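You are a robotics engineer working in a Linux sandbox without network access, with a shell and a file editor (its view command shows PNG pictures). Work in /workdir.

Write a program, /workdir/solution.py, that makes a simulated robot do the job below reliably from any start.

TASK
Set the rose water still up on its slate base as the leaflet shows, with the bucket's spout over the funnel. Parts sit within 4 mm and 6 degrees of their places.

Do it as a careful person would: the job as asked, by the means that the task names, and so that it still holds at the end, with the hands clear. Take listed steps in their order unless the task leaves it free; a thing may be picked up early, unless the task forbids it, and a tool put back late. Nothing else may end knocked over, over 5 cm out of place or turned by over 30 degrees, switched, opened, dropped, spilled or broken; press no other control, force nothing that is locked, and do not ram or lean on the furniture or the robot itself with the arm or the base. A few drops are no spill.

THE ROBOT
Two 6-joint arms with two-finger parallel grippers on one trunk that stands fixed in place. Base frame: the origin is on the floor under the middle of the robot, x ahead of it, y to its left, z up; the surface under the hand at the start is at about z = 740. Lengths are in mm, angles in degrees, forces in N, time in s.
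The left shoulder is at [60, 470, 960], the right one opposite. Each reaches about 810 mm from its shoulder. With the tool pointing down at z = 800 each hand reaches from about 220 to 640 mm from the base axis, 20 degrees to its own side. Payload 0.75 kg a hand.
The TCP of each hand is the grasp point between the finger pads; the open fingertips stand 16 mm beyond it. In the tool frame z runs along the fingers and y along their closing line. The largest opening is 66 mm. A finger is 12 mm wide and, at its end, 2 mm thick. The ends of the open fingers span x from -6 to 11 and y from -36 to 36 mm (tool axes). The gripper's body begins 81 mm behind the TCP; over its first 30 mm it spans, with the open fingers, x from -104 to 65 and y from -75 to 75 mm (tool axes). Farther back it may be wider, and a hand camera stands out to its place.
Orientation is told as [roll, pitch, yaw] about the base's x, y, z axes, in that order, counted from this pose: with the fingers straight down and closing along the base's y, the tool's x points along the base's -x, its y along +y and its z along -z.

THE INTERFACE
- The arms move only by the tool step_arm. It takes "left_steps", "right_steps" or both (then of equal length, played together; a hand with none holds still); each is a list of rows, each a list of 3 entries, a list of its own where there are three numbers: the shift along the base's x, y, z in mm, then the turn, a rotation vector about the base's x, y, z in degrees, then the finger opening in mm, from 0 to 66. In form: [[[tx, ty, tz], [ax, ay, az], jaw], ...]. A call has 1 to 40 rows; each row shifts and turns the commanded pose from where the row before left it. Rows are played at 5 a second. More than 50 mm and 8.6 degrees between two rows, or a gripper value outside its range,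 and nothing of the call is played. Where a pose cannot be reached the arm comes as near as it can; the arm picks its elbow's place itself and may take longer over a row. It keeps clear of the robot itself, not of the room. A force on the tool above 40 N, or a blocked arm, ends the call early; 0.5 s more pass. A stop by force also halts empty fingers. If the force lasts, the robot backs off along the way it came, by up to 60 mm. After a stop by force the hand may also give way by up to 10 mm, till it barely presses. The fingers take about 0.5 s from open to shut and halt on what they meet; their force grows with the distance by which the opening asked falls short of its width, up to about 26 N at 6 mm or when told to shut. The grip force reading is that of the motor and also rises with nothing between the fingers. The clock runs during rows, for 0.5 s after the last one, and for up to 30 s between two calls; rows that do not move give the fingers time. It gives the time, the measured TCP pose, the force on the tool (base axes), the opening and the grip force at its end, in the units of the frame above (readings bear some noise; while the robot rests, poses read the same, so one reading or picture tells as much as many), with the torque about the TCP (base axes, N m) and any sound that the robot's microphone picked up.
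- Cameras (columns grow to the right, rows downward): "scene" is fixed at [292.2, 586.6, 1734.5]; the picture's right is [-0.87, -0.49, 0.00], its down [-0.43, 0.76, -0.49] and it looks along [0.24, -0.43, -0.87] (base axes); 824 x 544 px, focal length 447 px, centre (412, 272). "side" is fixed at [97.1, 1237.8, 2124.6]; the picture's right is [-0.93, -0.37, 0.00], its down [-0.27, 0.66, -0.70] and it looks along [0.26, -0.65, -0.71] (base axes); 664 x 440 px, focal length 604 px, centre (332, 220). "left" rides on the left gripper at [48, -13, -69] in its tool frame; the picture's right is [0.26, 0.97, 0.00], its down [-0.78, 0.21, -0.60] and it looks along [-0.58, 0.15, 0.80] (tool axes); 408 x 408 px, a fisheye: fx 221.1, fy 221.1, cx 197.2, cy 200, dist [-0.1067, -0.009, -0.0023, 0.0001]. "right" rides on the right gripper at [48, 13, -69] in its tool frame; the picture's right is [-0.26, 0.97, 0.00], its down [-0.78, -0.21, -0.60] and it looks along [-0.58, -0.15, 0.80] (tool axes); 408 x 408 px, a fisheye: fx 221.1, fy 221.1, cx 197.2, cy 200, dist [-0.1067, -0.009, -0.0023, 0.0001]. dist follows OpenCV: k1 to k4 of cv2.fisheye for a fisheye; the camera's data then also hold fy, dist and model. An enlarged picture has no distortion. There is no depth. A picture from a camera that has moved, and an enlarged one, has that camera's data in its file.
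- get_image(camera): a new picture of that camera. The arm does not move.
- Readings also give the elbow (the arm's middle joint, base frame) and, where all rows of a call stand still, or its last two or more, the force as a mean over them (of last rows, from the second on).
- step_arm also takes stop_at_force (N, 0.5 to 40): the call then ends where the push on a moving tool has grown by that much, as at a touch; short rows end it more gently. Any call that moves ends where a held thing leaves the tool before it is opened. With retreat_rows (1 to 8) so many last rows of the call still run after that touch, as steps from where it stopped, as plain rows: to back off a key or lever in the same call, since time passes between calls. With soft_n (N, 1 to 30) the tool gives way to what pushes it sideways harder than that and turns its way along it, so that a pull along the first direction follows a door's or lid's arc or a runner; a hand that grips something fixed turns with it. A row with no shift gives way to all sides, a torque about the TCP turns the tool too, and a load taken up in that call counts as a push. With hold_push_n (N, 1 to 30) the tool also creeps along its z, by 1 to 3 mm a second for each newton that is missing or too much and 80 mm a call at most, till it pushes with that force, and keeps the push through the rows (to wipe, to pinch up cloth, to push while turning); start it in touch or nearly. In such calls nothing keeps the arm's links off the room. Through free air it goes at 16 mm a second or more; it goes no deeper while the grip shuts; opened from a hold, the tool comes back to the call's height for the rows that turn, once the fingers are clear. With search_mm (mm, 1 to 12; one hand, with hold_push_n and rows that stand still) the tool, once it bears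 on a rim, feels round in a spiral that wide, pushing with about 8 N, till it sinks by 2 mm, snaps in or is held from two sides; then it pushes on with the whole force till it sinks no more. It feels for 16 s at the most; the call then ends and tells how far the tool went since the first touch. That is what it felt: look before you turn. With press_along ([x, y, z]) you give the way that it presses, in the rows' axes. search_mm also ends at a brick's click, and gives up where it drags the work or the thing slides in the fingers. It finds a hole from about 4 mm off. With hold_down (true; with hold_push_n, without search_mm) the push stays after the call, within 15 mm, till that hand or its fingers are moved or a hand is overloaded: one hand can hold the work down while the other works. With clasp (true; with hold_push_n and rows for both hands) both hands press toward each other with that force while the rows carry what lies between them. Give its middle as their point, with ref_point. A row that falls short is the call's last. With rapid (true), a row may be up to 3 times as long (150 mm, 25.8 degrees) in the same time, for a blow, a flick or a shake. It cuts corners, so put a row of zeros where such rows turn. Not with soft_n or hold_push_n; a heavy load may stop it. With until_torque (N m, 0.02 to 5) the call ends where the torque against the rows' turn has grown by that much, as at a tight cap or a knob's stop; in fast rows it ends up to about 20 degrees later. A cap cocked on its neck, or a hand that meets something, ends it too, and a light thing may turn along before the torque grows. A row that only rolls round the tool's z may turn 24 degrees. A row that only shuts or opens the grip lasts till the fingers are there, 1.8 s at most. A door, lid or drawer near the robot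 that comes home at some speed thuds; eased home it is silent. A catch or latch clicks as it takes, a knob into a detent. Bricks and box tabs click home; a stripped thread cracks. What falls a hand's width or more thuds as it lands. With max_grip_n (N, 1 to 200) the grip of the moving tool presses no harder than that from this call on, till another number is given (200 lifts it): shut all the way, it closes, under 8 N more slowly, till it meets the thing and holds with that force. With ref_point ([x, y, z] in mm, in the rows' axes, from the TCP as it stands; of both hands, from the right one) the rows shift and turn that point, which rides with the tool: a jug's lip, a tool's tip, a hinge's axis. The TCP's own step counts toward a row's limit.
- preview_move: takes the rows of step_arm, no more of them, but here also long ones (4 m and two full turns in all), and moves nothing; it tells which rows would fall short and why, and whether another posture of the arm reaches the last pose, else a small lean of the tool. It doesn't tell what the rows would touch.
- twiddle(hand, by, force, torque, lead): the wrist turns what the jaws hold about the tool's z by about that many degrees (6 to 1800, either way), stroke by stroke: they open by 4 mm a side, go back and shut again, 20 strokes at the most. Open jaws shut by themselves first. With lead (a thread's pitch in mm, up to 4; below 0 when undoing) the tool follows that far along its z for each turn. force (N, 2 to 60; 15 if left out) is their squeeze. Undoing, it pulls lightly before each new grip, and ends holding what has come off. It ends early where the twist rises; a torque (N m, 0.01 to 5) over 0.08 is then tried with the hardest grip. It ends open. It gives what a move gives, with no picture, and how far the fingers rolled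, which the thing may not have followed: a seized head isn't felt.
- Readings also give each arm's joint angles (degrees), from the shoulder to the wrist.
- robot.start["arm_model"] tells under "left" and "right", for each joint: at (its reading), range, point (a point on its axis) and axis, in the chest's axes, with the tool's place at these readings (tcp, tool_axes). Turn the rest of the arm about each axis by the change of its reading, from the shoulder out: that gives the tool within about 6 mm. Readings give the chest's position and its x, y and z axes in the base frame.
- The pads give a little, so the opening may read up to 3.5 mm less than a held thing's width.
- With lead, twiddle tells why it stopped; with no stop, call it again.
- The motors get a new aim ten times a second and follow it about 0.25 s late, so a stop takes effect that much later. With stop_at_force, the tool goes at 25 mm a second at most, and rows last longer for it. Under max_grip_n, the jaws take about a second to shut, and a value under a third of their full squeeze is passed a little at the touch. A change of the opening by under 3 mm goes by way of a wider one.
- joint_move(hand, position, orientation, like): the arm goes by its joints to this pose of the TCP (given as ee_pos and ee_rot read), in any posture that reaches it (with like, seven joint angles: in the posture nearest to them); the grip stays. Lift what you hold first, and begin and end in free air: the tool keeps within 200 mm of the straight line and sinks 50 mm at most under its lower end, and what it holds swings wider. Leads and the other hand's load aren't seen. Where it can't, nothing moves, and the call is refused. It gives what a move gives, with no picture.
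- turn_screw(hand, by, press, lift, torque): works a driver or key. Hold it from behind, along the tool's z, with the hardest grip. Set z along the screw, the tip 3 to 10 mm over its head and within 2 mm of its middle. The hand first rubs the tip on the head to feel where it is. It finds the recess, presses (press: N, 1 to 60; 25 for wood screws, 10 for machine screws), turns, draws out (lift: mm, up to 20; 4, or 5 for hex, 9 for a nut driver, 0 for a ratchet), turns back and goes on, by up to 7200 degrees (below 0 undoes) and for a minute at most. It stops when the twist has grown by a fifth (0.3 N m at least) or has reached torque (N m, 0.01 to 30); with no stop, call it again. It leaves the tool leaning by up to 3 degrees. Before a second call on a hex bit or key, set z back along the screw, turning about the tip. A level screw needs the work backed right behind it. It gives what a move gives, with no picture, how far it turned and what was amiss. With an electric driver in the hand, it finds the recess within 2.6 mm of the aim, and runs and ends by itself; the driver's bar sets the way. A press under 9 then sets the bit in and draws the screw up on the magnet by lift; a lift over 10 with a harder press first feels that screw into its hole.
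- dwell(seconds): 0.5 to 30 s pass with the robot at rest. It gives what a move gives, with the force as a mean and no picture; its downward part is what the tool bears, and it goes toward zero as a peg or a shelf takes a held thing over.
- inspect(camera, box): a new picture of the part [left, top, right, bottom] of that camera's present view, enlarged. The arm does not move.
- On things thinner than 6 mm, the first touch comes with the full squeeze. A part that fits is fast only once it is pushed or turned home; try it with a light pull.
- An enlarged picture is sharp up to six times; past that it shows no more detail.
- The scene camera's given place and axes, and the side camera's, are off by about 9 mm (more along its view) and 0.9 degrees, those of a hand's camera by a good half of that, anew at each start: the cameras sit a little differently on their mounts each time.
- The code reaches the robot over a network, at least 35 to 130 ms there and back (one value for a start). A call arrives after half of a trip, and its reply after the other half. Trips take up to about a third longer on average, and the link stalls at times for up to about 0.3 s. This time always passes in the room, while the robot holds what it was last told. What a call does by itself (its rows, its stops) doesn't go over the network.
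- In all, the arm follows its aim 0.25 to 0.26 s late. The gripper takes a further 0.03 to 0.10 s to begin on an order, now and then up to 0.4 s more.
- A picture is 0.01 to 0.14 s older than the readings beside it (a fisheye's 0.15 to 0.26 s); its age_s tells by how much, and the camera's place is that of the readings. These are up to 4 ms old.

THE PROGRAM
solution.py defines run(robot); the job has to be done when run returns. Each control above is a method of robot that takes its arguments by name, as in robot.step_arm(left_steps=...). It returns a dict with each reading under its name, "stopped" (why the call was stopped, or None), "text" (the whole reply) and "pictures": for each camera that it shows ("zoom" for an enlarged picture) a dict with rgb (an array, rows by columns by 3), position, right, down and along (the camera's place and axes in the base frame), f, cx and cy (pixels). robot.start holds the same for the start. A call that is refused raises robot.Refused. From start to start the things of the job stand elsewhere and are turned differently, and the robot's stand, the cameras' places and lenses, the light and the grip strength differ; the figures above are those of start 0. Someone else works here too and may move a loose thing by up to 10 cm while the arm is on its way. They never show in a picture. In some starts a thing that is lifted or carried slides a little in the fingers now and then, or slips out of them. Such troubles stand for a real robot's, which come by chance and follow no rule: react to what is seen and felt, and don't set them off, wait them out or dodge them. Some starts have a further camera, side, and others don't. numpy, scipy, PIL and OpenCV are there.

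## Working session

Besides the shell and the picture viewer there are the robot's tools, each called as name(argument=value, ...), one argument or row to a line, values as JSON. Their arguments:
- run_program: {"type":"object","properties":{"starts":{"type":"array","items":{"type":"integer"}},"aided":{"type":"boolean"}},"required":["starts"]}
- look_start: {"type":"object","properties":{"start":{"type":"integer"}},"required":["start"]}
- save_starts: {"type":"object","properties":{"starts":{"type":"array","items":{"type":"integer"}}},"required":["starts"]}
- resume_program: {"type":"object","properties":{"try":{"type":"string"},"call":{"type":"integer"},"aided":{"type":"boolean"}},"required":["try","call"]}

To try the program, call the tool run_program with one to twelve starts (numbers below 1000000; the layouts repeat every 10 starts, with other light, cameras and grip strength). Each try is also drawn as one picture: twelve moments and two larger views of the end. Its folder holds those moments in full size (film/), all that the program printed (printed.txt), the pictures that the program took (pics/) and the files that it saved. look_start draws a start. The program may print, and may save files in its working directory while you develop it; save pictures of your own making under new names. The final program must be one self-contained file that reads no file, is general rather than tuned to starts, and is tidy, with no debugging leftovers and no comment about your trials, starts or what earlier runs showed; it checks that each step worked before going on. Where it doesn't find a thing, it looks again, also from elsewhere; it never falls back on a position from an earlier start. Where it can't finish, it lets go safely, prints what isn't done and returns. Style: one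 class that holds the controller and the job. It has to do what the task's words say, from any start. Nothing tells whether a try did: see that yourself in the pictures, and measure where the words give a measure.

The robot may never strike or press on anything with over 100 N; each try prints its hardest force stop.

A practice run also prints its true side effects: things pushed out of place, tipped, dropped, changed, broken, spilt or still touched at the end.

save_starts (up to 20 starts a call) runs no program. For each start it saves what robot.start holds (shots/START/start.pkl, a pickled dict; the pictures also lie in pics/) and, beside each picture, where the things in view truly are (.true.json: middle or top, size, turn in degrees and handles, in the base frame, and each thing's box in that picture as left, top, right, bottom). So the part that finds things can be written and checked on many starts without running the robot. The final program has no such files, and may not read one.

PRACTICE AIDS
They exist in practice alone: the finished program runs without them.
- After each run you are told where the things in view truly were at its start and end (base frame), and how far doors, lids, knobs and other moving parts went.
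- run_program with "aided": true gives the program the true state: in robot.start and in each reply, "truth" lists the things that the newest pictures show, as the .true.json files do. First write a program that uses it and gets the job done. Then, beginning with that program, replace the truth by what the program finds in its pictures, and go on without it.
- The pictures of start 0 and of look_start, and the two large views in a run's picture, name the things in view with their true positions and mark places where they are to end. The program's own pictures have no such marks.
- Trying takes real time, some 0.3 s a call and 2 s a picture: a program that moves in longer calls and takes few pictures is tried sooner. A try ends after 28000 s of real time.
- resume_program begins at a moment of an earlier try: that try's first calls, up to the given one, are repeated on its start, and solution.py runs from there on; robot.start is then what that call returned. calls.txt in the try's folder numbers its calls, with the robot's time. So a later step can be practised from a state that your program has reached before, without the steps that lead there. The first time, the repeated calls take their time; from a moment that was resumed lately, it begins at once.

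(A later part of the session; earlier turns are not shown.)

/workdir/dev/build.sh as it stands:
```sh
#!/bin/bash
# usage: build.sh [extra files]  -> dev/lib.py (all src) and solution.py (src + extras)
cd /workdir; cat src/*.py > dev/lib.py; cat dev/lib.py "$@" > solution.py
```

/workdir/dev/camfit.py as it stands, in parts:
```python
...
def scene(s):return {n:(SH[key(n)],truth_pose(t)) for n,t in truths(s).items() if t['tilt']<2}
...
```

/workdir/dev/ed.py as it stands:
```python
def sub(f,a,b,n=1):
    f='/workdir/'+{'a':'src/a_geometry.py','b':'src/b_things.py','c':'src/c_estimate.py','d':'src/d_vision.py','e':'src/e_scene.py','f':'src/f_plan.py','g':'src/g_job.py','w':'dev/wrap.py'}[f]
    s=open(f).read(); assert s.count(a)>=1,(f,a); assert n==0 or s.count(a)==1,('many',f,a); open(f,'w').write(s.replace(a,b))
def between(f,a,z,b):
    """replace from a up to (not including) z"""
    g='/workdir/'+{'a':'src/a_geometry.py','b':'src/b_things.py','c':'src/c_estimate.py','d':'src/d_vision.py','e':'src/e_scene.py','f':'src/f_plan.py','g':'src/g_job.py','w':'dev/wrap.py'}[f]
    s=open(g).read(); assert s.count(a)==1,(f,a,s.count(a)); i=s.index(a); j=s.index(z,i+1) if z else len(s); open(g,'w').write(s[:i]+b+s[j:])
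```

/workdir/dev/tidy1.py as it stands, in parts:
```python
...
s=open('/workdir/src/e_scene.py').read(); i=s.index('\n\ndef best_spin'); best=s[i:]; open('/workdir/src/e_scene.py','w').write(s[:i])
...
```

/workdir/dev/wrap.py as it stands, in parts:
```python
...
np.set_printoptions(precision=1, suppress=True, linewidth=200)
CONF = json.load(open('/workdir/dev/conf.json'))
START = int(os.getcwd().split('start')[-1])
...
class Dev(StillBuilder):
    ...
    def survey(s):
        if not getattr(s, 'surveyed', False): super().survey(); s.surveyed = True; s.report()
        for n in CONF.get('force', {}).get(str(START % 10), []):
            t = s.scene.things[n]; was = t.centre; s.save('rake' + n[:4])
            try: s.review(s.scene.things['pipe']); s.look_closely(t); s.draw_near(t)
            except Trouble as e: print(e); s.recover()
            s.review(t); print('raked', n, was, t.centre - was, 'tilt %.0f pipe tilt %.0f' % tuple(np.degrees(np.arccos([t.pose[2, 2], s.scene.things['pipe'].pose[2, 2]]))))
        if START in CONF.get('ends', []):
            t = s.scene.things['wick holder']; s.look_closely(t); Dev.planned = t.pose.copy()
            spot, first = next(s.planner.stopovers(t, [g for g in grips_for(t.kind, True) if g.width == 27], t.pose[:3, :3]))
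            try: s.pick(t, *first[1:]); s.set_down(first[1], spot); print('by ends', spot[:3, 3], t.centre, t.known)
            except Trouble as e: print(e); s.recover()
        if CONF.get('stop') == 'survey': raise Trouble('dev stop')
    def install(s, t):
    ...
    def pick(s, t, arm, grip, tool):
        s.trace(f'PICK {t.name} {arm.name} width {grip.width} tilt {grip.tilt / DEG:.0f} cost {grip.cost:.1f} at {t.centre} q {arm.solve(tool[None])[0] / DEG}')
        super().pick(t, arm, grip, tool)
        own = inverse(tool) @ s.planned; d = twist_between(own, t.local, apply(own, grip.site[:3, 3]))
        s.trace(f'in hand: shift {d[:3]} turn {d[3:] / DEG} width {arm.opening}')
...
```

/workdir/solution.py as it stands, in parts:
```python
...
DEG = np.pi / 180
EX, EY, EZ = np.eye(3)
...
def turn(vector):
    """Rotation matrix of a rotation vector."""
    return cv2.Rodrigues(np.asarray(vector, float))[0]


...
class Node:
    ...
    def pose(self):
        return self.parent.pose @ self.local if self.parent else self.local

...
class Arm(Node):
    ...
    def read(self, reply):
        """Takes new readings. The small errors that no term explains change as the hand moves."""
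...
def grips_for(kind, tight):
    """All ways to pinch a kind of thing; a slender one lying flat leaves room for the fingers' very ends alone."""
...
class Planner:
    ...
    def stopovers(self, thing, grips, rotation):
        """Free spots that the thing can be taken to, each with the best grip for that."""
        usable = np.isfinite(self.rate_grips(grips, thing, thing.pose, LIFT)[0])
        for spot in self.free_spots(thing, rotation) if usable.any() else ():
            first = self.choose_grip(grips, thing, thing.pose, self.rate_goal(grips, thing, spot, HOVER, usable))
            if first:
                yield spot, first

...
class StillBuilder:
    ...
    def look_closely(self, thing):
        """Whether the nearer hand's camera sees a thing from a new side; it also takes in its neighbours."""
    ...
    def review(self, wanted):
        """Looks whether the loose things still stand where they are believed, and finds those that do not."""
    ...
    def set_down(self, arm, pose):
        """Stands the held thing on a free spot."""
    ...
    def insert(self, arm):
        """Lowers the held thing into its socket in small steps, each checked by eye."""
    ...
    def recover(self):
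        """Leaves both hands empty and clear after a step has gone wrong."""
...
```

```bash
cd /workdir; cp -r src bak/src_034; cat src/g_job.py | sed -n 1,330p
```

```text
# ------------------------------------------------------------------------- job

WHOLE_TABLE = [((570, 0), (310, 620))]
TILES = [((x, y), (135, 225)) for x in (395, 660) for y in (-445, 0, 445)]
LOOSE_TOP = TABLE + 80      # no part that rests on table, board or slate has its middle higher
TRIES = 9


class Trouble(Exception):
    """A step did not work."""


class StillBuilder:
    """Holds the robot's controls and builds the still with them."""

    def __init__(self, robot):
        self.robot, self.scene = robot, Scene(robot.start)
        self.planner = Planner(self.scene)
        self.rests = {arm: self.planner.rest_posture(arm) for arm in self.scene.arms}
        self.places = grid_of(range(300, 780, 40), range(-640, 641, 40), TABLE + 25)
        self.unseen = np.ones(len(self.places))

    def call(self, control, **arguments):
        """Uses one of the robot's controls; a refusal is a trouble like any other."""
        try:
            return control(**arguments)
        except self.robot.Refused as refusal:
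            raise Trouble(f"a call was refused: {refusal}") from refusal

    # -- moving

    def take_readings(self, reply):
        for arm in self.scene.arms:
            arm.read(reply)

    def anchor(self, arm):
        """Gives the motors a known aim, where the arm now is."""
        aim = arm.aim_for(arm.joints)
        pose, s = arm.shoulder @ links(aim[None])[2][0], arm.side
        with suppress(Trouble):
            self.take_readings(self.call(
                self.robot.joint_move, hand=arm.name, position=pose[:3, 3].tolist(),
                orientation=Rotation.from_matrix(pose[:3, :3] @ DOWN).as_euler("xyz", degrees=True).tolist(),
                like=np.insert(aim / DEG * [-s, 1, 1, -s, 1, -s], 2, 0).tolist()))
            arm.aim, arm.adrift = aim, False

    def play(self, arm, aims, jaws):
        """Sends the motors through the aims, one to a row."""
        poses, rows = links(np.vstack([arm.aim, aims]))[2], []
        for a, b, jaw in zip(poses, poses[1:], jaws):
            twist = twist_between(a, b, a[:3, 3])
            parts = int(max(norm(twist[:3]) / 48, norm(twist[3:]) / (8.4 * DEG))) + 1
            rows += [[(twist[:3] / parts).tolist(), (twist[3:] / parts / DEG).tolist(), float(jaw)]] * parts
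        arm.aim, arm.jaw = aims[-1], jaws[-1]
        for first in range(0, len(rows), 40):
            try:
                reply = self.call(self.robot.step_arm, **{arm.name + "_steps": rows[first:first + 40]})
                self.take_readings(reply)
                if reply["stopped"]:
                    raise Trouble(f"the {arm.name} arm {reply['stopped']}")
            except Trouble:
                arm.aim, arm.adrift = arm.aim_for(arm.joints), True
                raise

    def follow(self, arm, legs, pace, free):
        """Moves along legs, each a run of postures, easing in and out; in `free` air it learns from the miss."""
        aims = []
        for leg in legs:
            steps = np.diff(links(leg)[2][:, :3, 3], axis=0)
            rows = 1.57 * len(steps) * max(norm(steps).max() / pace, norm(np.diff(leg, axis=0)).max() / (9 * DEG))
            way = np.clip((leg[-1] - leg[len(leg) // 2]) / (.07 * DEG), -1, 1)
            for place in (1 - np.cos(np.linspace(0, np.pi, int(rows) + 4)[1:])) / 2 * len(steps):
                joints = np.array([np.interp(place, range(len(leg)), angles) for angles in leg.T])
                aims.append(arm.aim_for(joints, way))
        self.play(arm, aims + aims[-1:] * 2, [arm.jaw] * (len(aims) + 2))
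        sent, reached = links(np.array([legs[-1][-1], arm.joints]))[2]
        miss = twist_between(sent, reached, sent[:3, 3])
        if norm(miss[:3]) > 18 or norm(miss[3:]) > 4 * DEG:
            arm.adrift = True
        elif free:
            lesson = .35 * np.clip(legs[-1][-1] - arm.joints, -DEG, DEG)
            arm.bias = np.clip(arm.bias + lesson, -2 * DEG, 2 * DEG)

    def reach(self, arm, pose, pace=14, free=True):
        """Takes the hand straight to a pose near by."""
        start = arm.tool.pose
        twist = twist_between(start, arm.within_reach(pose), start[:3, 3])
        leg = arm.solve(np.array([nudge(start, share * twist, start[:3, 3]) for share in np.linspace(0, 1, 7)]))
        if not in_range(leg[1:], -4 * DEG).all() or np.abs(np.diff(leg, axis=0)).max() > 25 * DEG:
            raise Trouble(f"a place is beyond the {arm.name} arm's reach")
        self.follow(arm, [leg], pace, free)

    def travel(self, arm, joints, opening=None):
        """Takes the arm to a posture by a way that is clear."""
        if arm.adrift:
            self.anchor(arm)
        if opening not in (None, arm.jaw):
            if any(self.planner.room(arm, arm.joints[None], gap)[0] < 4 for gap in (opening, (arm.jaw + opening) // 2)):
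                self.park(arm)
            arm.jaw = opening
        for berth, tipping in ((14, 35), (10, 70), (4, 180), (1, 180)):
            path = self.planner.route(arm, joints, round(arm.grip.width if arm.held else arm.jaw), berth, tipping * DEG)
            if path is not None:
                break
        else:
            raise Trouble(f"no clear way was found for the {arm.name} arm")
        self.follow(arm, [np.linspace(a, b, 7) for a, b in zip(path, path[1:])], 32 if arm.held else 44, True)
        if arm.adrift and np.abs(joints - arm.joints).max() < 10 * DEG:
            self.anchor(arm)
            self.follow(arm, [np.linspace(arm.joints, joints, 7)], 14, True)
        if arm.adrift:
            raise Trouble(f"the {arm.name} arm did not get where it was sent")

    def park(self, arm):
        if np.abs(self.rests[arm] - arm.joints).max() > 8 * DEG:
            self.travel(arm, self.rests[arm])

    def work_jaws(self, arm, openings):
        self.play(arm, [arm.aim] * len(openings), openings)

    # -- looking

    def photograph(self, name, box, patch=None):
        reply = self.call(self.robot.inspect, camera=name, box=box)
        return Picture(reply["pictures"]["zoom"], self.scene.cameras[name], patch)

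    def look(self, name, things, points, slack=2.0, bar=GOOD_FIT):
        """Looks at the points with a camera, and there for each of the things; gives what `track` tells."""
        scene, box = self.scene, None
        if len(points):
            doubt = scene.doubt(things[0], scene.cameras[name], points.mean(0))
            box = scene.window(name, points, 6 + 2 * slack + 2 * doubt)
        if box is None:
            return [None] * len(things)
        picture = self.photograph(name, box)
        slacks = [slack] + [slack if thing.kind.on and not thing.seated else .4 for thing in things[1:]]
        return [scene.track(picture, thing, own, bar) for thing, own in zip(things, slacks)]

    def look_at(self, name, thing, others=(), slack=2.0, bar=GOOD_FIT):
        """Whether a camera sees the thing about where it is believed; it also takes in the others."""
        return self.look(name, [thing, *others], self.scene.in_sight(name, thing), slack, bar)[0]

    def look_at_seat(self, name, thing, slack=1.0):
        """Looks at a thing and at its sockets together; tells which of them were seen."""
        scene, supports = self.scene, self.scene.supports(thing)
        spots = [scene.in_sight(name, one) for one in [thing, *supports]]
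        if name in scene.fixed and len(spots[0]) < .15 * len(thing.kind.skin):
            return [None] * len(spots)
        spots[1:] = [points[norm(points - socket) < 75] for points, socket in zip(spots[1:], scene.sockets(thing))]
        others = [one for one in scene.known([thing, *supports]) if one.seated or one.name == "slate"]
        return self.look(name, [thing, *supports, *others], np.vstack(spots), slack)[:len(spots)]

    def calibrate_fingers(self, arm, opening):
        """Looks at the hand's own fingertips at an opening."""
        if abs(arm.opening - opening) > 3:
            self.work_jaws(arm, [opening] * 4)
        tips = finger_shape(round(arm.opening)).point
        box = self.scene.window(arm.name, apply(arm.tool.pose, tips[tips[:, 2] > -20]), 9)
        return self.scene.find_fingers(self.photograph(arm.name, box), arm)

    # -- finding

    def scout(self, name, patches, things, bar, levels=(0, 0, 1, 2)):
        """Searches patches of the table, each a middle and two half sizes, for things not yet known."""
        scene, pictures = self.scene, []
        for patch in patches:
            (x, y), (deep, wide) = patch
            marks = [grid_of(np.linspace(x - deep, x + deep, 7), np.linspace(y - wide, y + wide, 7), z)
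                     for z in (TABLE, TABLE + 90)]
            box = scene.window(name, np.vstack(marks), 40)
            pictures += [self.photograph(name, box, patch)] if box else []
        for picture in pictures:
            for thing in scene.known():
                if np.all(np.abs(thing.centre[:2] - picture.patch[0]) < np.add(picture.patch[1], thing.shape.radius)):
                    scene.track(picture, thing)
        for level in levels:
            for thing in scene.discover(pictures, things, level, bar - .06):
                thing.known = not thing.kind.on or bool(self.look_at(name, thing, slack=3, bar=bar - .05))
        for picture in pictures if any(thing.kind.on for thing in things) else ():
            places = apply(inverse(picture.camera.pose), self.places)
            within = np.all(np.abs(self.places[:, :2] - picture.patch[0]) <= picture.patch[1], 1)
            self.unseen[within & picture.shows(places) & ~scene.screen_of(picture, None)(places)] *= .3
        for thing in things:
            for hint in thing.hints if name in scene.fixed and not thing.known else ():
                self.unseen[np.argmin(norm(self.places - hint))] += 3
            thing.hints.clear()

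    def scout_from_afar(self, things, patches, levels=(0, 0, 1, 2)):
        """Searches with the fixed cameras, the arms out of their way."""
        for name in self.scene.fixed:
            if not all(thing.known for thing in things):
                for arm in self.scene.arms:
                    self.park(arm)
                self.scout(name, patches, things, GOOD_FIND, levels)

    def align(self, name):
        """Learns anew where a fixed camera sits from all that is known, the furniture first."""
        camera = self.scene.cameras[name]
        for arm in self.scene.arms:
            self.park(arm)
        camera.loosen(MOUNTING)
        self.scene.misses[camera] = 0
        self.scout(name, WHOLE_TABLE + TILES[1::3], [], GOOD_FIND)

    def view(self, arm, points, distance, but=()):
        """Takes a hand to where its camera sees the points."""
        self.park(self.scene.other(arm))
        joints = self.planner.viewpoint(arm, points, distance, but)
        if joints is None:
            raise Trouble(f"the {arm.name} hand has no view of a place")
        self.travel(arm, joints, OPEN)

    def look_closely(self, thing):
        """Whether the nearer hand's camera sees a thing from a new side; it also takes in its neighbours."""
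        arm, seen = self.scene.arms[int(thing.centre[1] < 0)], None
        with suppress(Trouble):
            self.view(arm, apply(thing.pose, thing.kind.skin), 230, [thing])
            seen = self.look_at(arm.name, thing, self.neighbours(thing), slack=4)
        thing.confirm(seen is not False)
        return seen

    def scout_by_hand(self, things, rounds):
        """Looks with the hands' cameras where the things are likeliest to be, till all are found."""
        near = np.maximum(1 - (cdist(self.places, self.places) / 150) ** 4, 0)
        for number in range(rounds):
            if all(thing.known for thing in things):
                return
            odds = self.unseen * np.where(self.scene.out_of_the_way(self.places), .03, 1)
            best = np.argmax(near @ odds)
            around = near[best] > .3
            points = self.places[around & (odds >= .4 * odds[around].max())]
            arm = self.scene.arms[int(points[:, 1].mean() < 0)]
            with suppress(Trouble):
                self.view(arm, points, 360)
                bar = GOOD_FIND - .06 * (number >= rounds / 2)
                for group, half in (([thing for thing in things if not thing.kind.on], 330), (things, 135)):
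                    if not all(thing.known for thing in group):
                        self.scout(arm.name, [(self.places[best, :2], (half, half))], group, bar)
            self.unseen[around] *= .6

    def survey(self):
        """Finds the furniture and the parts, and learns how the cameras and the arms' readings err."""
        scene, slate = self.scene, self.scene.things["slate"]
        self.scout_from_afar([thing for thing in scene.things.values() if not thing.kind.on], WHOLE_TABLE, (0, 0))
        self.scout_from_afar(scene.parts, TILES, (0, 0, 1))
        self.scout_from_afar(scene.parts, TILES, (1, 2))
        self.scout_by_hand([slate], 10)
        if not slate.known:
            raise Trouble("the slate was not found")
        for name in scene.fixed[1:]:
            self.align(name)
        for arm in reversed(scene.arms):
            for opening, aside in ((OPEN, 300), (24, 0), (OPEN, 0)):
                points = slate.centre + EY * aside * arm.side + grid_of((-130, 0, 130), (-130, 0, 130), 0)
                with suppress(Trouble):
                    self.view(arm, points, 330, [slate])
                    self.calibrate_fingers(arm, opening)
                    self.look(arm.name, scene.known(), points, 3)
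        for part in scene.parts:
            if part.known and sum(part.evidence.values()) < SURE_FIND:
                self.look_closely(part)
        self.scout_by_hand(list(scene.things.values()), 16)
        self.planner.floor = TABLE

    def forget(self, thing):
        """Gives up the belief in a thing; searches will begin near where it was."""
        self.unseen = .02 + np.exp(-.5 * (norm((self.places - thing.centre)[:, :2]) / 110) ** 2)
        thing.known = False

    def reconsider(self, thing):
        """Finds a loose thing afresh from close by, in case it lies otherwise than it seemed to."""
        seen, pose = self.look_closely(thing), thing.pose
        if not seen or thing.centre[2] < LOOSE_TOP:
            self.forget(thing)
            self.scout_by_hand([thing], 1)
        if seen and not thing.known:
            thing.put(pose, spread(3, 3))

    def search(self, thing, rounds):
        """Finds a thing again: in its seat or askew there, near where it was last believed, or anywhere."""
        scene, pose, last = self.scene, thing.pose, thing.centre
        self.forget(thing)
        for arm in scene.arms:
            self.park(arm)
        guesses = [(pose, spread(10, 12), None)] if thing.kind.on and last[2] > LOOSE_TOP else []
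        if thing.kind.on and all(one.seated or not one.kind.on for one in scene.supports(thing)):
            seat, support = scene.seat(thing), scene.supports(thing)[0]
            guesses = [(seat, spread(1.5, 2), support), (shift(8 * EZ) @ seat, spread(8, 12), support)] + guesses
        for guess in guesses:
            thing.put(*guess)
            if any(self.look_at(name, thing, bar=GOOD_FIND) for name in scene.fixed):
                if scene.is_home(thing) or self.look_closely(thing):
                    return
            thing.put(pose, spread(50, 30))
            thing.known = False
        self.scout_from_afar([thing], [(last[:2], (150, 190))] if thing.kind.on else WHOLE_TABLE)
        self.scout_by_hand([thing], min(rounds, 2))
        self.scout_from_afar([thing], TILES)
        self.scout_by_hand([thing], rounds)

    def review(self, wanted):
        """Looks whether the loose things still stand where they are believed, and finds those that do not."""
        scene, lost = self.scene, [wanted]
        for name in scene.fixed:
            if scene.misses[scene.cameras[name]] > .6:
                self.align(name)
        for side in (1, -1):
            loose = [thing for thing in scene.known() if not thing.seated and thing.kind.rough < .5
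                     and side * thing.centre[1] > 0]
            points = [apply(thing.pose, thing.kind.skin) for thing in loose]
            for thing, seen in zip(loose, self.look("scene", loose, np.vstack(points)) if loose else ()):
                if seen is False and not any(self.look_at(name, thing, slack=4) for name in scene.fixed):
                    thing.known = False
                    lost.insert(0, thing)
        for thing in lost:
            if not thing.known:
                self.search(thing, 14)
        for name in scene.fixed if wanted.known and wanted.kind.keyed else ():
            self.look_at(name, wanted)
        for _ in range(3):
            if wanted.known and wanted.kind.detail and not wanted.turn_seen:
                self.look_closely(wanted)

    # -- handling

    def neighbours(self, thing):
        return [other for other in self.scene.known([thing]) if other.kind.rough < 1
                and other.shape.distance(apply(inverse(other.pose), thing.centre[None]))[0] < 90]
```

```bash
cd /workdir; cat src/g_job.py | sed -n 331,600p
```

```text
    def pick(self, thing, arm, grip, tool):
        """Looks at the thing on the way in, pinches it and lifts it."""
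        scene, planner, own, axis = self.scene, self.planner, inverse(thing.pose) @ tool, thing.pose[:3, 2]
        self.park(scene.other(arm))
        starts = arm.solve(np.array([grip.backed(tool, back) for back in (95, 70, BACK)]))
        usable = in_range(starts) & (planner.room(arm, starts, grip.opening) > 3) | [False, False, True]
        self.travel(arm, starts[np.argmax(usable)], grip.opening)
        for back in (32, 12):
            seen = self.look_at(arm.name, thing, self.neighbours(thing))
            thing.confirm(seen or self.look_at(arm.name, thing, slack=8))
            if not thing.known:
                raise Trouble(f"the {thing.name} is not where it was")
            now = thing.pose @ own
            moved = norm(now[:3, 3] - tool[:3, 3]) > 25 or thing.pose[:3, 2] @ axis < .8
            if moved or np.isinf(planner.rate(arm, now[None], grip, thing, LIFT, 1.5)):
                raise Trouble(f"the {thing.name} needs another grip")
            self.reach(arm, grip.backed(now, back))
        for back, limits in ((12, (2.5, 1.8, 5)), (0, (2.2, 4, 2.2))):
            for _ in range(4):
                goal = grip.backed(thing.pose @ own, back)
                if np.all(np.abs(apply(inverse(goal), arm.tool.pose[:3, 3])) < limits):
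                    break
                self.reach(arm, goal, 8, back > 0)
        self.work_jaws(arm, list(np.linspace(grip.opening, max(grip.width - 8, 0), 6)[1:]) + [0] * 3)
        thing.tried.append(tool)
        if not -5 < arm.opening - grip.width < 2.5:
            thing.loosen(spread(4, 6))
            raise Trouble(f"the fingers did not close squarely on the {thing.name}")
        arm.held, arm.grip, arm.origin, thing.seated = thing, grip, thing.pose, False
        in_socket = scene.offset(thing, scene.seat(thing))[0] < 15
        scene.note_pinched(thing, arm)
        self.reach(arm, shift(EZ * (thing.kind.depth + HOVER if in_socket else LIFT)) @ arm.tool.pose, 10)
        self.find_in_hand(arm)

    def feel_grip(self, arm):
        """Makes sure that the thing is still between the fingers."""
        thing = arm.held
        if arm.opening < arm.grip.width - 6 and not self.look_at(arm.name, thing, slack=4):
            arm.held, thing.known = None, False
            thing.hand_to(None, spread(1, 1))
            raise Trouble(f"the {thing.name} left the fingers")

    def find_in_hand(self, arm):
        """Sees how the thing lies in the fingers; it may have slid, or swung about their closing line."""
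        thing, tool = arm.held, arm.tool.pose
        self.feel_grip(arm)
        if self.look_at(arm.name, thing, slack=1.5):
            return
        pivot, pose, axes = apply(thing.pose, arm.grip.site[:3, 3]), thing.pose, both(tool[:3, :3])
        for angle in (0, 15, -15, 35, -35, 55, -55, 80, -80):
            swung = nudge(pose, np.r_[0, 0, 0, tool[:3, 1] * angle * DEG], pivot)
            thing.put(swung, axes @ spread((4, 1, 4), (2, 8, 2)) @ axes.T, arm.tool, arm.tool)
            if self.look_at(arm.name, thing, bar=GOOD_FIND - .05):
                return
        thing.put(pose, axes @ spread((3, 1, 3), (2, 6, 2)) @ axes.T, arm.tool, arm.tool)
        if not any(self.look_at(name, thing, slack=3) for name in self.scene.fixed):
            raise Trouble(f"the {thing.name} was not seen in the hand")

    def let_go(self, arm):
        """Opens the fingers gently and draws the hand back along them."""
        thing, opening = arm.held, arm.grip.opening
        self.work_jaws(arm, list(np.linspace(max(arm.opening - 3, 0), opening, 5)) + [opening])
        arm.held = None
        thing.hand_to(None, spread(1.5, 2))
        poses = np.array([arm.grip.backed(arm.tool.pose, BACK + more) for more in (0, 15, 30)])
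        room = np.minimum(self.planner.room(arm, arm.solve(poses), opening), 8)
        self.reach(arm, poses[np.argmax(np.where(in_range(arm.solve(poses)), room, -FAR))])

    def set_down(self, arm, pose):
        """Stands the held thing on a free spot."""
        thing, spin = arm.held, self.planner.choose_turn(arm, pose, HOVER)
        if spin is None:
            raise Trouble(f"the {thing.name} cannot be set down as it lies in the hand")
        self.travel(arm, arm.solve((shift(EZ * HOVER) @ pose @ spin @ inverse(thing.local))[None])[0])
        for height in (6, 0, -.5, -1.5):
            if height > -1:
                self.find_in_hand(arm)
            self.reach(arm, shift(EZ * height) @ pose @ spin @ inverse(thing.local), 8, height > 0)
            if self.scene.offset(thing, pose)[1] < .8:
                break
        self.let_go(arm)
        thing.tried.clear()
        if not self.look_at(arm.name, thing, slack=3):
            thing.known = False

    def insert(self, arm):
        """Lowers the held thing into its socket in small steps, each checked by eye."""
        scene, thing = self.scene, arm.held
        depth = thing.kind.depth
        spin = self.planner.choose_turn(arm, scene.seat(thing), depth + HOVER)
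        if spin is None:
            raise Trouble(f"the {thing.name} cannot be put in as it lies in the hand")

        def hand_at(height):
            return shift(EZ * height) @ scene.seat(thing) @ spin @ inverse(thing.local)

        self.travel(arm, arm.solve(hand_at(depth + HOVER)[None])[0])
        for support in scene.supports(thing):
            support.loosen(spread((.4, .4, .02), (.02, .02, .1)))
        wanted, height = depth + HOVER, np.inf
        for _ in range(24):
            self.feel_grip(arm)
            seen = self.look_at_seat(arm.name, thing)
            if not seen[0] and wanted > depth:
                self.find_in_hand(arm)
            if wanted > depth and (wanted > depth + 10 or not all(seen)):
                views = [seen] + [self.look_at_seat(name, thing) for name in scene.fixed]
                if any(sights.count(False) > 1 and not any(sights) for sights in list(zip(*views))[1:]):
                    raise Trouble(f"the place for the {thing.name} is not where it was")
            before, (aside, height, lean) = height, scene.offset(thing, scene.seat(thing))
            inside = height < depth - 3 and aside < 3.5
            if lean > 20 * DEG:
                raise Trouble(f"the {thing.name} has turned in the fingers")
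            if aside < 3.5 and height < (3.2 if wanted < -5 else 2.2):
                return self.let_go(arm)
            if wanted < depth and (height > before - 1 or not inside):
                wanted = wanted - 5 if height - wanted < 11 and aside < 2.5 + inside else depth + 5
            elif inside:
                wanted = max(height - 22, min(wanted, 2) - 4)
            else:
                wanted = depth + 5 if height > depth + 9 or aside > 1.8 else depth - 7
            self.reach(arm, hand_at(wanted), 8, wanted > depth)
        raise Trouble(f"the {thing.name} does not go in")

    def check_seated(self, thing, cameras):
        """Whether the thing is seen to stand in its place."""
        scene = self.scene
        seen = [self.look_at_seat(name, thing, 2.5)[0] for name in cameras]
        if not any(seen):
            thing.known = False
        elif scene.is_home(thing):
            scene.note_seated(thing)
        return thing.seated

    def stow(self, arm):
        """Gets rid of the held thing gently: on a free spot, or else where it was taken from."""
        scene, thing = self.scene, arm.held
        aside, height, _ = scene.offset(thing, scene.seat(thing))
        if aside < 25 and height < thing.kind.depth + HOVER - 5:
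            with suppress(Trouble):
                self.reach(arm, shift(EZ * (thing.kind.depth + HOVER - height)) @ arm.tool.pose, 8)
        for spot in [*self.planner.free_spots(thing), arm.origin]:
            if arm.held:
                with suppress(Trouble):
                    self.set_down(arm, spot)

    def rake(self, arm, thing, hook, pull):
        """Lowers the held pipe behind a thing, draws the thing nearer with it, and lifts it off again."""
        pipe, was, top = arm.held, thing.centre, np.ptp(apply(thing.pose, thing.kind.skin)[:, 2]) + 8
        spin = self.planner.choose_turn(arm, hook, top)
        if spin is None:
            raise Trouble(f"the pipe does not reach behind the {thing.name} as it lies in the hand")
        self.travel(arm, arm.solve((shift(EZ * top) @ hook @ spin @ inverse(pipe.local))[None])[0])
        for height in (top, 8, 0):
            self.find_in_hand(arm)
            self.look_at(arm.name, thing, slack=3)
            hook, was = shift(thing.centre - was) @ hook, thing.centre
            self.reach(arm, shift(EZ * height) @ hook @ spin @ inverse(pipe.local), 8)
        way = arm.solve(np.array([shift(share * pull) @ arm.tool.pose for share in np.linspace(.1, 1, 10)]))
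        pull = pull * np.cumprod(self.planner.room(arm, way, arm.grip.width, [pipe, thing]) > -2).mean()
        for step in (.5 * pull, pull, .93 * pull, .93 * pull + EZ * top):
            self.reach(arm, shift(step) @ hook @ spin @ inverse(pipe.local), 8, False)
        thing.put(shift(.9 * pull) @ thing.pose, spread((10, 10, 1), 3))
        thing.confirm(self.look_at(arm.name, thing, slack=4))

    def draw_near(self, thing):
        """Makes one move toward having a part that the fingers cannot get at within their reach."""
        pipe = self.scene.things["pipe"]
        haul = self.planner.haul(thing, pipe) if pipe.known and pipe is not thing else None
        if haul is None:
            raise Trouble(f"the {thing.name} is out of reach")
        hook, pull, arm, grip, tool, stopover = haul
        self.pick(pipe, arm, grip, tool)
        if stopover is None:
            self.rake(arm, thing, hook, pull)
            self.stow(arm)
        else:
            self.set_down(arm, stopover)

    def recover(self):
        """Leaves both hands empty and clear after a step has gone wrong."""
        for arm in self.scene.arms:
            with suppress(Trouble):
                if arm.held:
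                    self.feel_grip(arm)
                    self.stow(arm)
            with suppress(Trouble):
                if arm.held:
                    self.let_go(arm)
                elif self.planner.room(arm, arm.joints[None], round(arm.opening))[0] < 3:
                    self.work_jaws(arm, [max(arm.jaw, min(OPEN, arm.opening + 14))] * 4)
                    self.reach(arm, arm.tool.pose @ shift(-EZ * BACK))

    def check_still(self):
        """Looks with the arms out of the way whether the slate and the parts on it are still in their places."""
        scene, slate = self.scene, self.scene.things["slate"]
        for arm in scene.arms:
            self.park(arm)
        for thing in [slate] + [part for part in scene.parts if part.seated]:
            if thing is slate or all(one.seated or one is slate for one in scene.supports(thing)):
                seen = [self.look_at(name, thing, slack=1.5) for name in scene.fixed]
                if False in seen and not any(seen):
                    self.look_closely(thing)
                if thing is slate and not thing.known:
                    self.search(slate, 6)
                if thing is slate or thing.known and scene.is_home(thing):
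                    continue
            thing.seated = False
            thing.hand_to(None, spread(1, 1))

    def install(self, thing):
        """Makes one move toward having a part in its place."""
        scene = self.scene
        self.review(thing)
        if not thing.known:
            raise Trouble(f"the {thing.name} was not found")
        if scene.offset(thing, scene.seat(thing))[0] < 4 and self.check_seated(thing, scene.fixed):
            return
        move = self.planner.next_move(thing)
        if move is None:
            self.reconsider(thing)
            if thing.known and thing.centre[2] < LOOSE_TOP and not self.planner.is_open(thing, {}, .05):
                return self.draw_near(thing)
            raise Trouble(f"no grip takes the {thing.name} to its place")
        part, arm, grip, tool, stopover = move
        self.pick(part, arm, grip, tool)
        if stopover is None:
            self.insert(arm)
            self.check_seated(thing, [arm.name] + scene.fixed)
        else:
            self.set_down(arm, stopover)

    def assemble(self):
        """Takes the first part that is not in its place, again and again, till a last look finds none."""
        tries = Counter()
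        while todo := [part for part in self.scene.parts if not part.seated]:
            tries[todo[0]] += 1
            if tries[todo[0]] > TRIES:
                return
            try:
                self.install(todo[0])
                if todo[0].seated and (todo[0].kind.keyed or len(todo) == 1):
                    self.check_still()
            except Trouble as trouble:
                print(trouble)
                self.recover()
                with suppress(Trouble):
                    self.check_still()

    def run(self):
        """Finds everything, then puts the parts together in the leaflet's order."""
        try:
            self.survey()
            self.assemble()
        except Trouble as trouble:
            print(trouble)
            self.recover()
        for arm in self.scene.arms:
            with suppress(Trouble):
                self.park(arm)
        missing = [part.name for part in self.scene.parts if not part.seated]
        print("Not in place: " + ", ".join(missing) if missing else "The still is set up.")
```

```bash
cd /workdir; sed -n 1,260p src/f_plan.py; cat dev/t_att.py
```

```text
# -------------------------------------------------------------------- planning

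FAR = 30.0                                          # gaps wider than this count as free air
LIFT, BACK, HOVER = 32.0, 45.0, 25.0                # straight ways: off the table, along the fingers, over a socket
STRIDE = np.array([500, 500, 400, 120, 200, 80])    # what a radian of each joint counts as in a way's length
PLATFORM_EDGE, PLATFORM_TOP, ROOM_SIDE = 200, 850, 780
LAMP_SIDE = 440                                     # free width from the cooler board's middle toward the floor lamp


class Grip:
    """A way to pinch a thing: the hand's poses in the thing's frame, one for each side it may come from.

    The fingertips go `beyond` the site and lean by `tilt` from its axis. A `tight` grip is for
    cramped or far places: it opens less, comes in more from above and makes do with less room.
    """

    def __init__(self, kind, number, beyond, tilt, tight):
        self.site, self.width = kind.grips[number]
        self.tilt, self.opening = tilt, min(OPEN, round(self.width + (12 if tight else 16)))
        by_ends = abs(self.site[2, 1]) > .5
        self.rise, self.least = 2.0 * (tight and not by_ends), -1.0 * tight
        self.tools = self.site @ SPINS @ frame(turn(-EY * tilt) @ DOWN) @ shift((-2.7, 0, beyond - 16))
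        self.cost = 1.2 * number + .075 * (8 - beyond) ** 2 + 3 * tight + 3 * by_ends
        self.free = np.arange(AZIMUTHS) % (AZIMUTHS if by_ends else 1 if tight else 2) == 0
        self.free &= tight or not by_ends
        for opening, back, gap in [(self.width + 3, 0, .2)] + [(self.opening, back, 2) for back in (0, 10, 25)]:
            balls, tools = hand_balls(opening, 0), self.backed(self.tools[:AZIMUTHS if kind.keyed else 1], back)
            centres = balls[:, :3] @ tools[:, :3, :3].transpose(0, 2, 1) + tools[:, None, :3, 3]
            gaps = kind.shape.distance(centres.reshape(-1, 3)).reshape(len(tools), -1) - balls[:, 3]
            self.free &= (gaps[:, :FINGER_BALLS].min(1) > gap) & (gaps[:, FINGER_BALLS:].min(1) > 5)

    def backed(self, tools, distance):
        """Hand poses drawn back along the way in."""
        tools = tools.copy()
        tools[..., :3, 3] += distance * unit(self.rise * EZ - tools[..., :3, 2])
        return tools


@lru_cache(None)
def grips_for(kind, tight):
    """All ways to pinch a kind of thing; a slender one lying flat leaves room for the fingers' very ends alone."""
    grips = []
    for tilt in np.array(range(-135, 136, 5) if tight else range(-180, 180, 15)) * DEG:
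        depths = [8, 4] + [max(2.5 - 5 * abs(np.cos(tilt)), 0)] * int(kind.slender and abs(np.cos(tilt)) < .8)
        grips += [Grip(kind, number, beyond, tilt, tight) for number in range(len(kind.grips)) for beyond in depths]
    return [grip for grip in grips if grip.free.any()]


class Planner:
    """Chooses grips, places and ways that keep clear of all that the scene holds."""

    def __init__(self, scene):
        self.scene, self.floor = scene, TABLE + 180
        self.chance, self.eyes, self.open = np.random.default_rng(0), [], set()

    def gaps(self, centres, radii, but):
        """How far each ball is from the nearest thing, up to FAR."""
        x, y, z = centres.transpose(2, 0, 1)
        floor, board = np.where(x > PLATFORM_EDGE, self.floor, TABLE), self.scene.things["cooler board"]
        gaps = np.min([z - floor, np.maximum(x - PLATFORM_EDGE, z - PLATFORM_TOP), ROOM_SIDE - np.abs(y)], 0)
        if board.known:
            gaps = np.minimum(gaps, np.maximum(PLATFORM_EDGE - x, y - board.centre[1] + LAMP_SIDE))
        gaps, radii = np.minimum(gaps - radii, FAR), np.broadcast_to(radii, gaps.shape)
        for thing in self.scene.known(but):
            near = np.nonzero(norm(centres - thing.centre) - radii < thing.shape.radius + FAR)
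            points = apply(inverse(thing.pose), centres[near])
            close = norm(np.maximum(np.abs(points - thing.shape.centre) - thing.shape.half, 0)) - radii[near] < FAR
            if close.any():
                near, doubt = tuple(index[close] for index in near), 2 * max(0, thing.kind.rough - 1)
                gaps[near] = np.minimum(gaps[near], thing.shape.distance(points[close]) - radii[near] - doubt)
        return gaps

    def room(self, arm, joints, opening, but=()):
        """For each posture, by how much the arm is farther from things and from itself than it must be."""
        centres, radii = arm.balls(joints, opening)
        margins = np.r_[np.full(FINGER_BALLS, 2.0), np.full(len(radii) - FINGER_BALLS - ARM_BALLS, 7), [15] * ARM_BALLS]
        hand, own = slice(FINGER_BALLS - 6, -ARM_BALLS - 3), slice(1 - ARM_BALLS, None)
        apart = norm(centres[:, hand, None] - centres[:, None, own]) - radii[hand, None] - radii[own]
        return np.where(apart.min((1, 2)) > -6, self.gaps(centres, radii + margins, but).min(1), -FAR)

    def rate(self, arm, tools, grip, thing, lift, leeway=0.0):
        """How well the hand can come to each pose, and lift the thing from it; -inf if it cannot."""
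        joints, least = arm.solve(tools), grip.least - leeway
        left, scores = np.flatnonzero(in_range(joints, -leeway * DEG)), np.full(len(tools), -np.inf)
        room, spare = np.full(len(tools), 6.0), np.full(len(tools), 14.0)
        for poses, opening in ((tools, grip.opening), (grip.backed(tools, BACK), grip.opening),
                               (shift(EZ * lift) @ tools, grip.width), (tools, grip.width),
                               (grip.backed(tools, BACK / 2), grip.opening)):
            if len(left):
                postures = arm.solve(poses[left])
                spare[left] = np.minimum(spare[left], np.minimum(postures - LOWEST, HIGHEST - postures).min(1) / DEG)
                keep = (spare[left] > 3 + 3 * grip.least - leeway) & (np.abs(postures - joints[left]).max(1) < 40 * DEG)
                left, postures = left[keep], postures[keep]
            if len(left):
                room[left] = np.minimum(room[left], self.room(arm, postures, opening, [thing]))
                left = left[room[left] > least]
        scores[left] = room[left] + .35 * spare[left] - np.abs(joints[left]) @ [0, 0, 0, 1, 0, .5]
        return scores

    def rate_grips(self, grips, thing, pose, lift, wanted=True):
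        """The same for each arm, grip and side, on the thing at a pose; also gives the hand's poses."""
        if not thing.kind.keyed:
            pose = pose @ frame(turn(EZ * np.arctan2(pose[2, 1], pose[2, 0])))
        tools, scores = pose @ np.array([grip.tools for grip in grips]), np.full((2, len(grips), AZIMUTHS), -np.inf)
        for width, grip in {grip.width: grip for grip in grips}.items():
            alike = np.array([one.free & (one.width == width) for one in grips])
            for arm, own, some in zip(self.scene.arms, scores, np.broadcast_to(wanted & alike, scores.shape)):
                if some.any():
                    own[some] = self.rate(arm, tools[some], grip, thing, lift)
        weight = cross(apply(pose, thing.shape.centre) - apply(pose, np.array([one.site[:3, 3] for one in grips])), EZ)
        return scores - .12 * np.abs(np.sum(weight[:, None] * tools[..., :3, 1], -1)), tools

    def rate_goal(self, grips, thing, goal, lift, wanted=True):
        """How well each arm, grip and side serves to put the thing at the goal, turned as it may be."""
        if thing.kind.keyed:
            return np.max([self.rate_grips(grips, thing, goal @ spin, lift, wanted)[0] for spin in thing.kind.turns], 0)
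        rows = np.any(np.atleast_3d(wanted), 2, keepdims=True)
        return self.rate_grips(grips, thing, goal, lift, rows)[0].max(2, keepdims=True)

    def choose_grip(self, grips, thing, pose, ends):
        """The best (score, arm, grip, hand pose) to take the thing from a pose, given each grip's worth at the end."""
        scores, tools = self.rate_grips(grips, thing, pose, LIFT, np.isfinite(ends))
        slant = np.abs(np.array([grip.tools for grip in grips])[..., 2, 0] + .45)
        scores += ends - [[grip.cost] for grip in grips] - slant
        for tool in thing.tried:
            scores -= 3 * (np.sum(tools[..., :3, :3] * tool[:3, :3], (2, 3)) > 2.75)
        arm, row, side = best = np.unravel_index(np.argmax(scores), scores.shape)
        return (scores[best], self.scene.arms[arm], grips[row], tools[row, side]) if np.isfinite(scores[best]) else None

    def choose_turn(self, arm, goal, lift):
        """How the goal is best turned about its axis for the thing as it now lies in the hand, or None."""
        thing = arm.held
        tools = goal @ thing.kind.turns @ inverse(thing.local)
        scores = self.rate(arm, tools, arm.grip, thing, lift, 2) - .002 * norm(STRIDE * (arm.solve(tools) - arm.joints))
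        return thing.kind.turns[np.argmax(scores)] if np.isfinite(scores.max()) else None

    @staticmethod
    def attitudes(thing):
        """How a thing may be put down on its way, the best first.

        That is upright; as it now lies, or from upside down on its side; or tilted so that it settles on its foot.
        """
        if thing.pose[2, 2] > .9:
            return [np.eye(3)]
        tilted = [turn(EX * thing.kind.safe_lean)] * int(thing.kind.safe_lean > 22 * DEG)
        return [np.eye(3), thing.pose[:3, :3] if thing.pose[2, 2] > -.75 else turn(EX * 90 * DEG), *tilted]

    def free_spots(self, thing, rotation=np.eye(3)):
        """Poses for the thing in an attitude on free table or board, the roomiest first.

        The table is only trusted to go a little beyond the furniture that stands on it.
        """
        kind, places = thing.kind, grid_of(range(350, 661, 20), range(-480, 481, 20), TABLE)
        spins = SPINS[::6] if rotation[2, 2] < 1 else SPINS[:AZIMUTHS // kind.fold:6] if kind.keyed else SPINS[:1]
        rest = frame(rotation, np.r_[-rotation[:2] @ kind.core.centre, -np.min(kind.shape.point @ rotation[2])])
        places[:, 2] = self.scene.ground(places)
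        others = np.vstack([apply(other.pose, other.kind.skin)[:, :2] for other in self.scene.known([thing])])
        flats = np.vstack([apply(flat.pose, flat.kind.skin)[:, :2] for flat in self.scene.known(self.scene.parts)])
        low, high = np.minimum(flats.min(0) - 22, (350, -250)), np.maximum(flats.max(0) + 22, (750, 250))
        free = cdist(places[:, :2], others).min(1) - kind.core.half[:2].max()
        free[places[:, 2] > TABLE + BOARD] = 0
        worth = np.minimum(free, 50) - .15 * norm(places[:, :2] - [450, 0])
        for _ in range(14):
            best = np.argmax(np.where(free > 10, worth, -np.inf))
            if free[best] > 10:
                free[norm(places - places[best]) < 55] = 0
                for spot in shift(places[best]) @ spins @ rest:
                    points = apply(spot, kind.skin)
                    feet = points[points[:, 2] < points[:, 2].min() + 5, :2]
                    if cdist(points[:, :2], others).min() > 10 and np.all((feet > low) & (feet < high)):
                        yield spot

    def stopovers(self, thing, grips, rotation):
        """Free spots that the thing can be taken to, each with the best grip for that."""
        usable = np.isfinite(self.rate_grips(grips, thing, thing.pose, LIFT)[0])
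        for spot in self.free_spots(thing, rotation) if usable.any() else ():
            first = self.choose_grip(grips, thing, thing.pose, self.rate_goal(grips, thing, spot, HOVER, usable))
            if first:
                yield spot, first

    def plan(self, thing, *goals):
        """(arm, grip, hand pose, stopover): how to take the thing to the goals, or else to a stopover, or None.

        Where no stopover leads straight to the goals, it is the one that offers most grips from the thing's top.
        """
        options, found = [], []
        for tight in (False, True):
            grips = grips_for(thing.kind, tight)
            ends = [self.rate_goal(grips, thing, goal, thing.kind.depth + HOVER) for goal in goals]
            options.append((grips, np.min(ends, 0)))
            direct = self.choose_grip(grips, thing, thing.pose, options[-1][1])
            if direct:
                return *direct[1:], None
        ways, usual = [option for option in options if np.isfinite(option[1]).any()], options[0][0]
        for rotation in self.attitudes(thing) if ways else ():
            for grips, _ in options:
                for spot, first in islice(self.stopovers(thing, grips, rotation), 16):
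                    onward = self.choose_grip(ways[0][0], thing, spot, ways[0][1])
                    if onward:
                        worth = onward[0] - .3 * len(found)
                    else:
                        counts = np.isfinite(self.rate_grips(usual, thing, spot, LIFT)[0]).sum((0, 2))
                        worth = np.sqrt(counts @ [max(0, np.cos(grip.tilt)) for grip in usual])
                    found.append((bool(onward), worth + first[0], *first[1:], spot))
                    if sum(one[0] for one in found) >= 4:
                        break
                if any(one[0] for one in found):
                    return max(found, key=lambda one: one[:2])[2:]
        return max(found, key=lambda one: one[1])[2:] if found else None

    def is_open(self, thing, moves, plenty=1):
        """Whether grips enough will reach a thing when its turn comes, if some parts are moved to other poses."""
        with self.scene.foreseen(thing, moves):
            return any(np.isfinite(self.rate_grips(grips_for(thing.kind, tight), thing, thing.pose, LIFT)[0]).sum()
                       >= plenty * enough for tight, enough in ((False, 2), (True, 20)))

    def set_aside(self, part, thing):
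        """The move that takes a part to a spot where the thing, which may be that part, will be open; or None."""
        for rotation in self.attitudes(part):
            for tight in (False, True):
                for spot, first in islice(self.stopovers(part, grips_for(part.kind, tight), rotation), 8):
                    if self.is_open(thing, {part: spot}, 3 if part is thing else .5):
                        return part, *first[1:], spot
        return None

    def next_move(self, thing):
        """(part, arm, grip, hand pose, stopover) for what is to be moved now that it is the thing's turn, or None.

        That is the thing itself, unless a later part lies on it, would be walled in by the still, or is in its way.
        """
        if (top := self.scene.topmost(thing)) is not thing:
            return self.set_aside(top, top)
        later = [part for part in self.scene.parts_after(thing) if part.known and not part.seated]
        for part in [part for part in later if part not in self.open]:
            if self.is_open(part, {}):
                self.open.add(part)
            elif move := self.set_aside(part, part):
                return move
        if plan := self.plan(thing, self.scene.seat(thing)):
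            return thing, *plan
        for part in later if not self.is_open(thing, {}, .5) else ():
            if norm(part.centre - thing.centre) < 250 and self.is_open(thing, {part: shift(-1000 * EZ)}, .5):
                if move := self.set_aside(part, thing):
                    return move
        return None

    def hooks(self, thing, pipe):
        """Poses of the pipe, leaning aside, with a leg just behind a thing; each with its worth and its free pull."""
        scene, points, grips = self.scene, apply(thing.pose, thing.kind.skin), grips_for(pipe.kind, True)
        for yaw, roll in product(np.arange(-90, 91, 12) * DEG, (-50 * DEG, 50 * DEG)):
            along, across, up = (points @ turn(EZ * yaw)).T
            corner = (along.max() + 10, across.min() - 9 if roll > 0 else across.max() + 9,
                      up.min() + 8 + PIPE_ARCH * np.cos(roll))
            hook = frame(turn(EZ * yaw)) @ frame(turn(EX * roll), corner) @ shift((-PIPE_HALF, 0, -PIPE_ARCH))
            swept = np.maximum(np.vstack([points, apply(hook, pipe.kind.skin)]), (0, -ROOM_SIDE, up.min() + 6))
            pulls = np.outer(range(0, -101, -10), hook[:3, 0])
            free = self.gaps(swept + pulls[:, None], 3.0, [thing, pipe]).min(1) > 0
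            steps = np.cumprod(free)[1:].sum()
# t_att.py names n : share of random places from which a part in each attitude gets home
import sys
from t_rand import *
names=sys.argv[1].split(','); N=int(sys.argv[2]); res={}
def settle(t,p):
    a=np.arccos(min(1,p[2,2])); to=0 if a<t.kind.safe_lean+.01 else min([np.arccos(q[2,2]) for q in t.kind.rests(1)]+[0],key=lambda x:abs(x-a))
    if abs(to-a)<.05: return p
    p=nudge(p,np.r_[0,0,0,unit(cross(EZ,p[:3,2]))*(to-a)],apply(p,t.shape.centre)); P=apply(p,t.kind.skin); return shift(EZ*np.max(sc.ground(P)-P[:,2]))@p
for seed in range(N):
    sc,pl=layout(seed); g=np.random.default_rng(seed)
    for t in sc.parts:
        if t.name in names or names==['all']:
            tilts=sorted({round(np.degrees(np.arccos(p[2,2]))) for p in t.kind.rests(1)})+[180]*(t.name not in('sieve','basket','wick holder','pipe','coil','bottle','dome'))
            c=t.centre
            for tilt in tilts:
                R=about('ZX',[g.uniform(0,7),tilt*DEG]); p=frame(R,np.r_[c[:2]-R[:2]@t.shape.centre,0]); P=apply(p,t.kind.skin); p=shift(EZ*np.max(sc.ground(P)-P[:,2]))@p
                if any(o.shape.distance(apply(inverse(o.pose)@p,t.kind.skin)).min()<0 for o in sc.known([t]) if 'board' not in o.name): continue
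                keep=[(o,o.pose) for o in sc.parts]; t.put(p,spread(1,1)); pl.open=set(sc.parts); note=''
                for hop in range(6):
                    mv=pl.next_move(t)
                    if mv is None: note+='X'; break
                    if mv[4] is None: note+='.'; break
                    note+='a' if mv[0] is not t else 's' if mv[4][2,2]>.99 else 't' if abs(mv[4][2,2]-np.cos(t.kind.safe_lean))<1e-4 else 'l'; mv[0].put(settle(mv[0],mv[4]),spread(1,1))
                else: note+='LOOP'
                for o,q in keep: o.put(q,spread(1,1))
                print(t.name.split()[0],tilt,note+('(%d)'%sc.remoteness(c) if note[-1]!='.' else ''),flush=True)
        t.put(sc.seat(t),spread(1,1)); t.seated=True
```

```bash
cd /workdir; python - <<'E'
import sys; sys.path.insert(0,'/workdir/dev')
from ed import *
sub('w',"""        if CONF.get('stop') == 'survey'""","""        for n, tilts in CONF.get('topple', {}).get(str(START), []):
            t = s.scene.things[n]
            for tilt in tilts:
                try:
                    s.review(t); s.look_closely(t); Dev.planned = t.pose.copy()
                    opts = [o for tight in (False, True) for o in islice(s.planner.stopovers(t, grips_for(t.kind, tight), turn(EX * tilt * DEG)), 6)]
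                    if not opts: print('cannot topple', n, tilt); break
                    spot, first = max(opts, key=lambda o: o[1][0]); s.pick(t, *first[1:]); s.set_down(first[1], spot); s.review(t)
                    print('toppled', n, tilt, t.centre, t.known, 'tilt %.0f' % np.degrees(np.arccos(t.pose[2, 2])))
                except Trouble as e: print(e); s.recover()
        if CONF.get('stop') == 'survey'""")
E
cat > dev/conf.json <<'E'
{"limit":3600,"topple":{"211":[["sieve",[115]],["funnel",[90,180]]],"212":[["basket",[105]],["pot",[90,180]]],"213":[["stand",[90,180]],["dome",[100]]],"214":[["funnel",[90,180]],["basket",[105]]],"215":[["sieve",[115]],["stand",[90,180]]],"216":[["pot",[90,180]],["burner",[90,180]]]}}
E
dev/build.sh dev/wrap.py; python -c "import ast;ast.parse(open('solution.py').read())"
```

```text
(no output)
```

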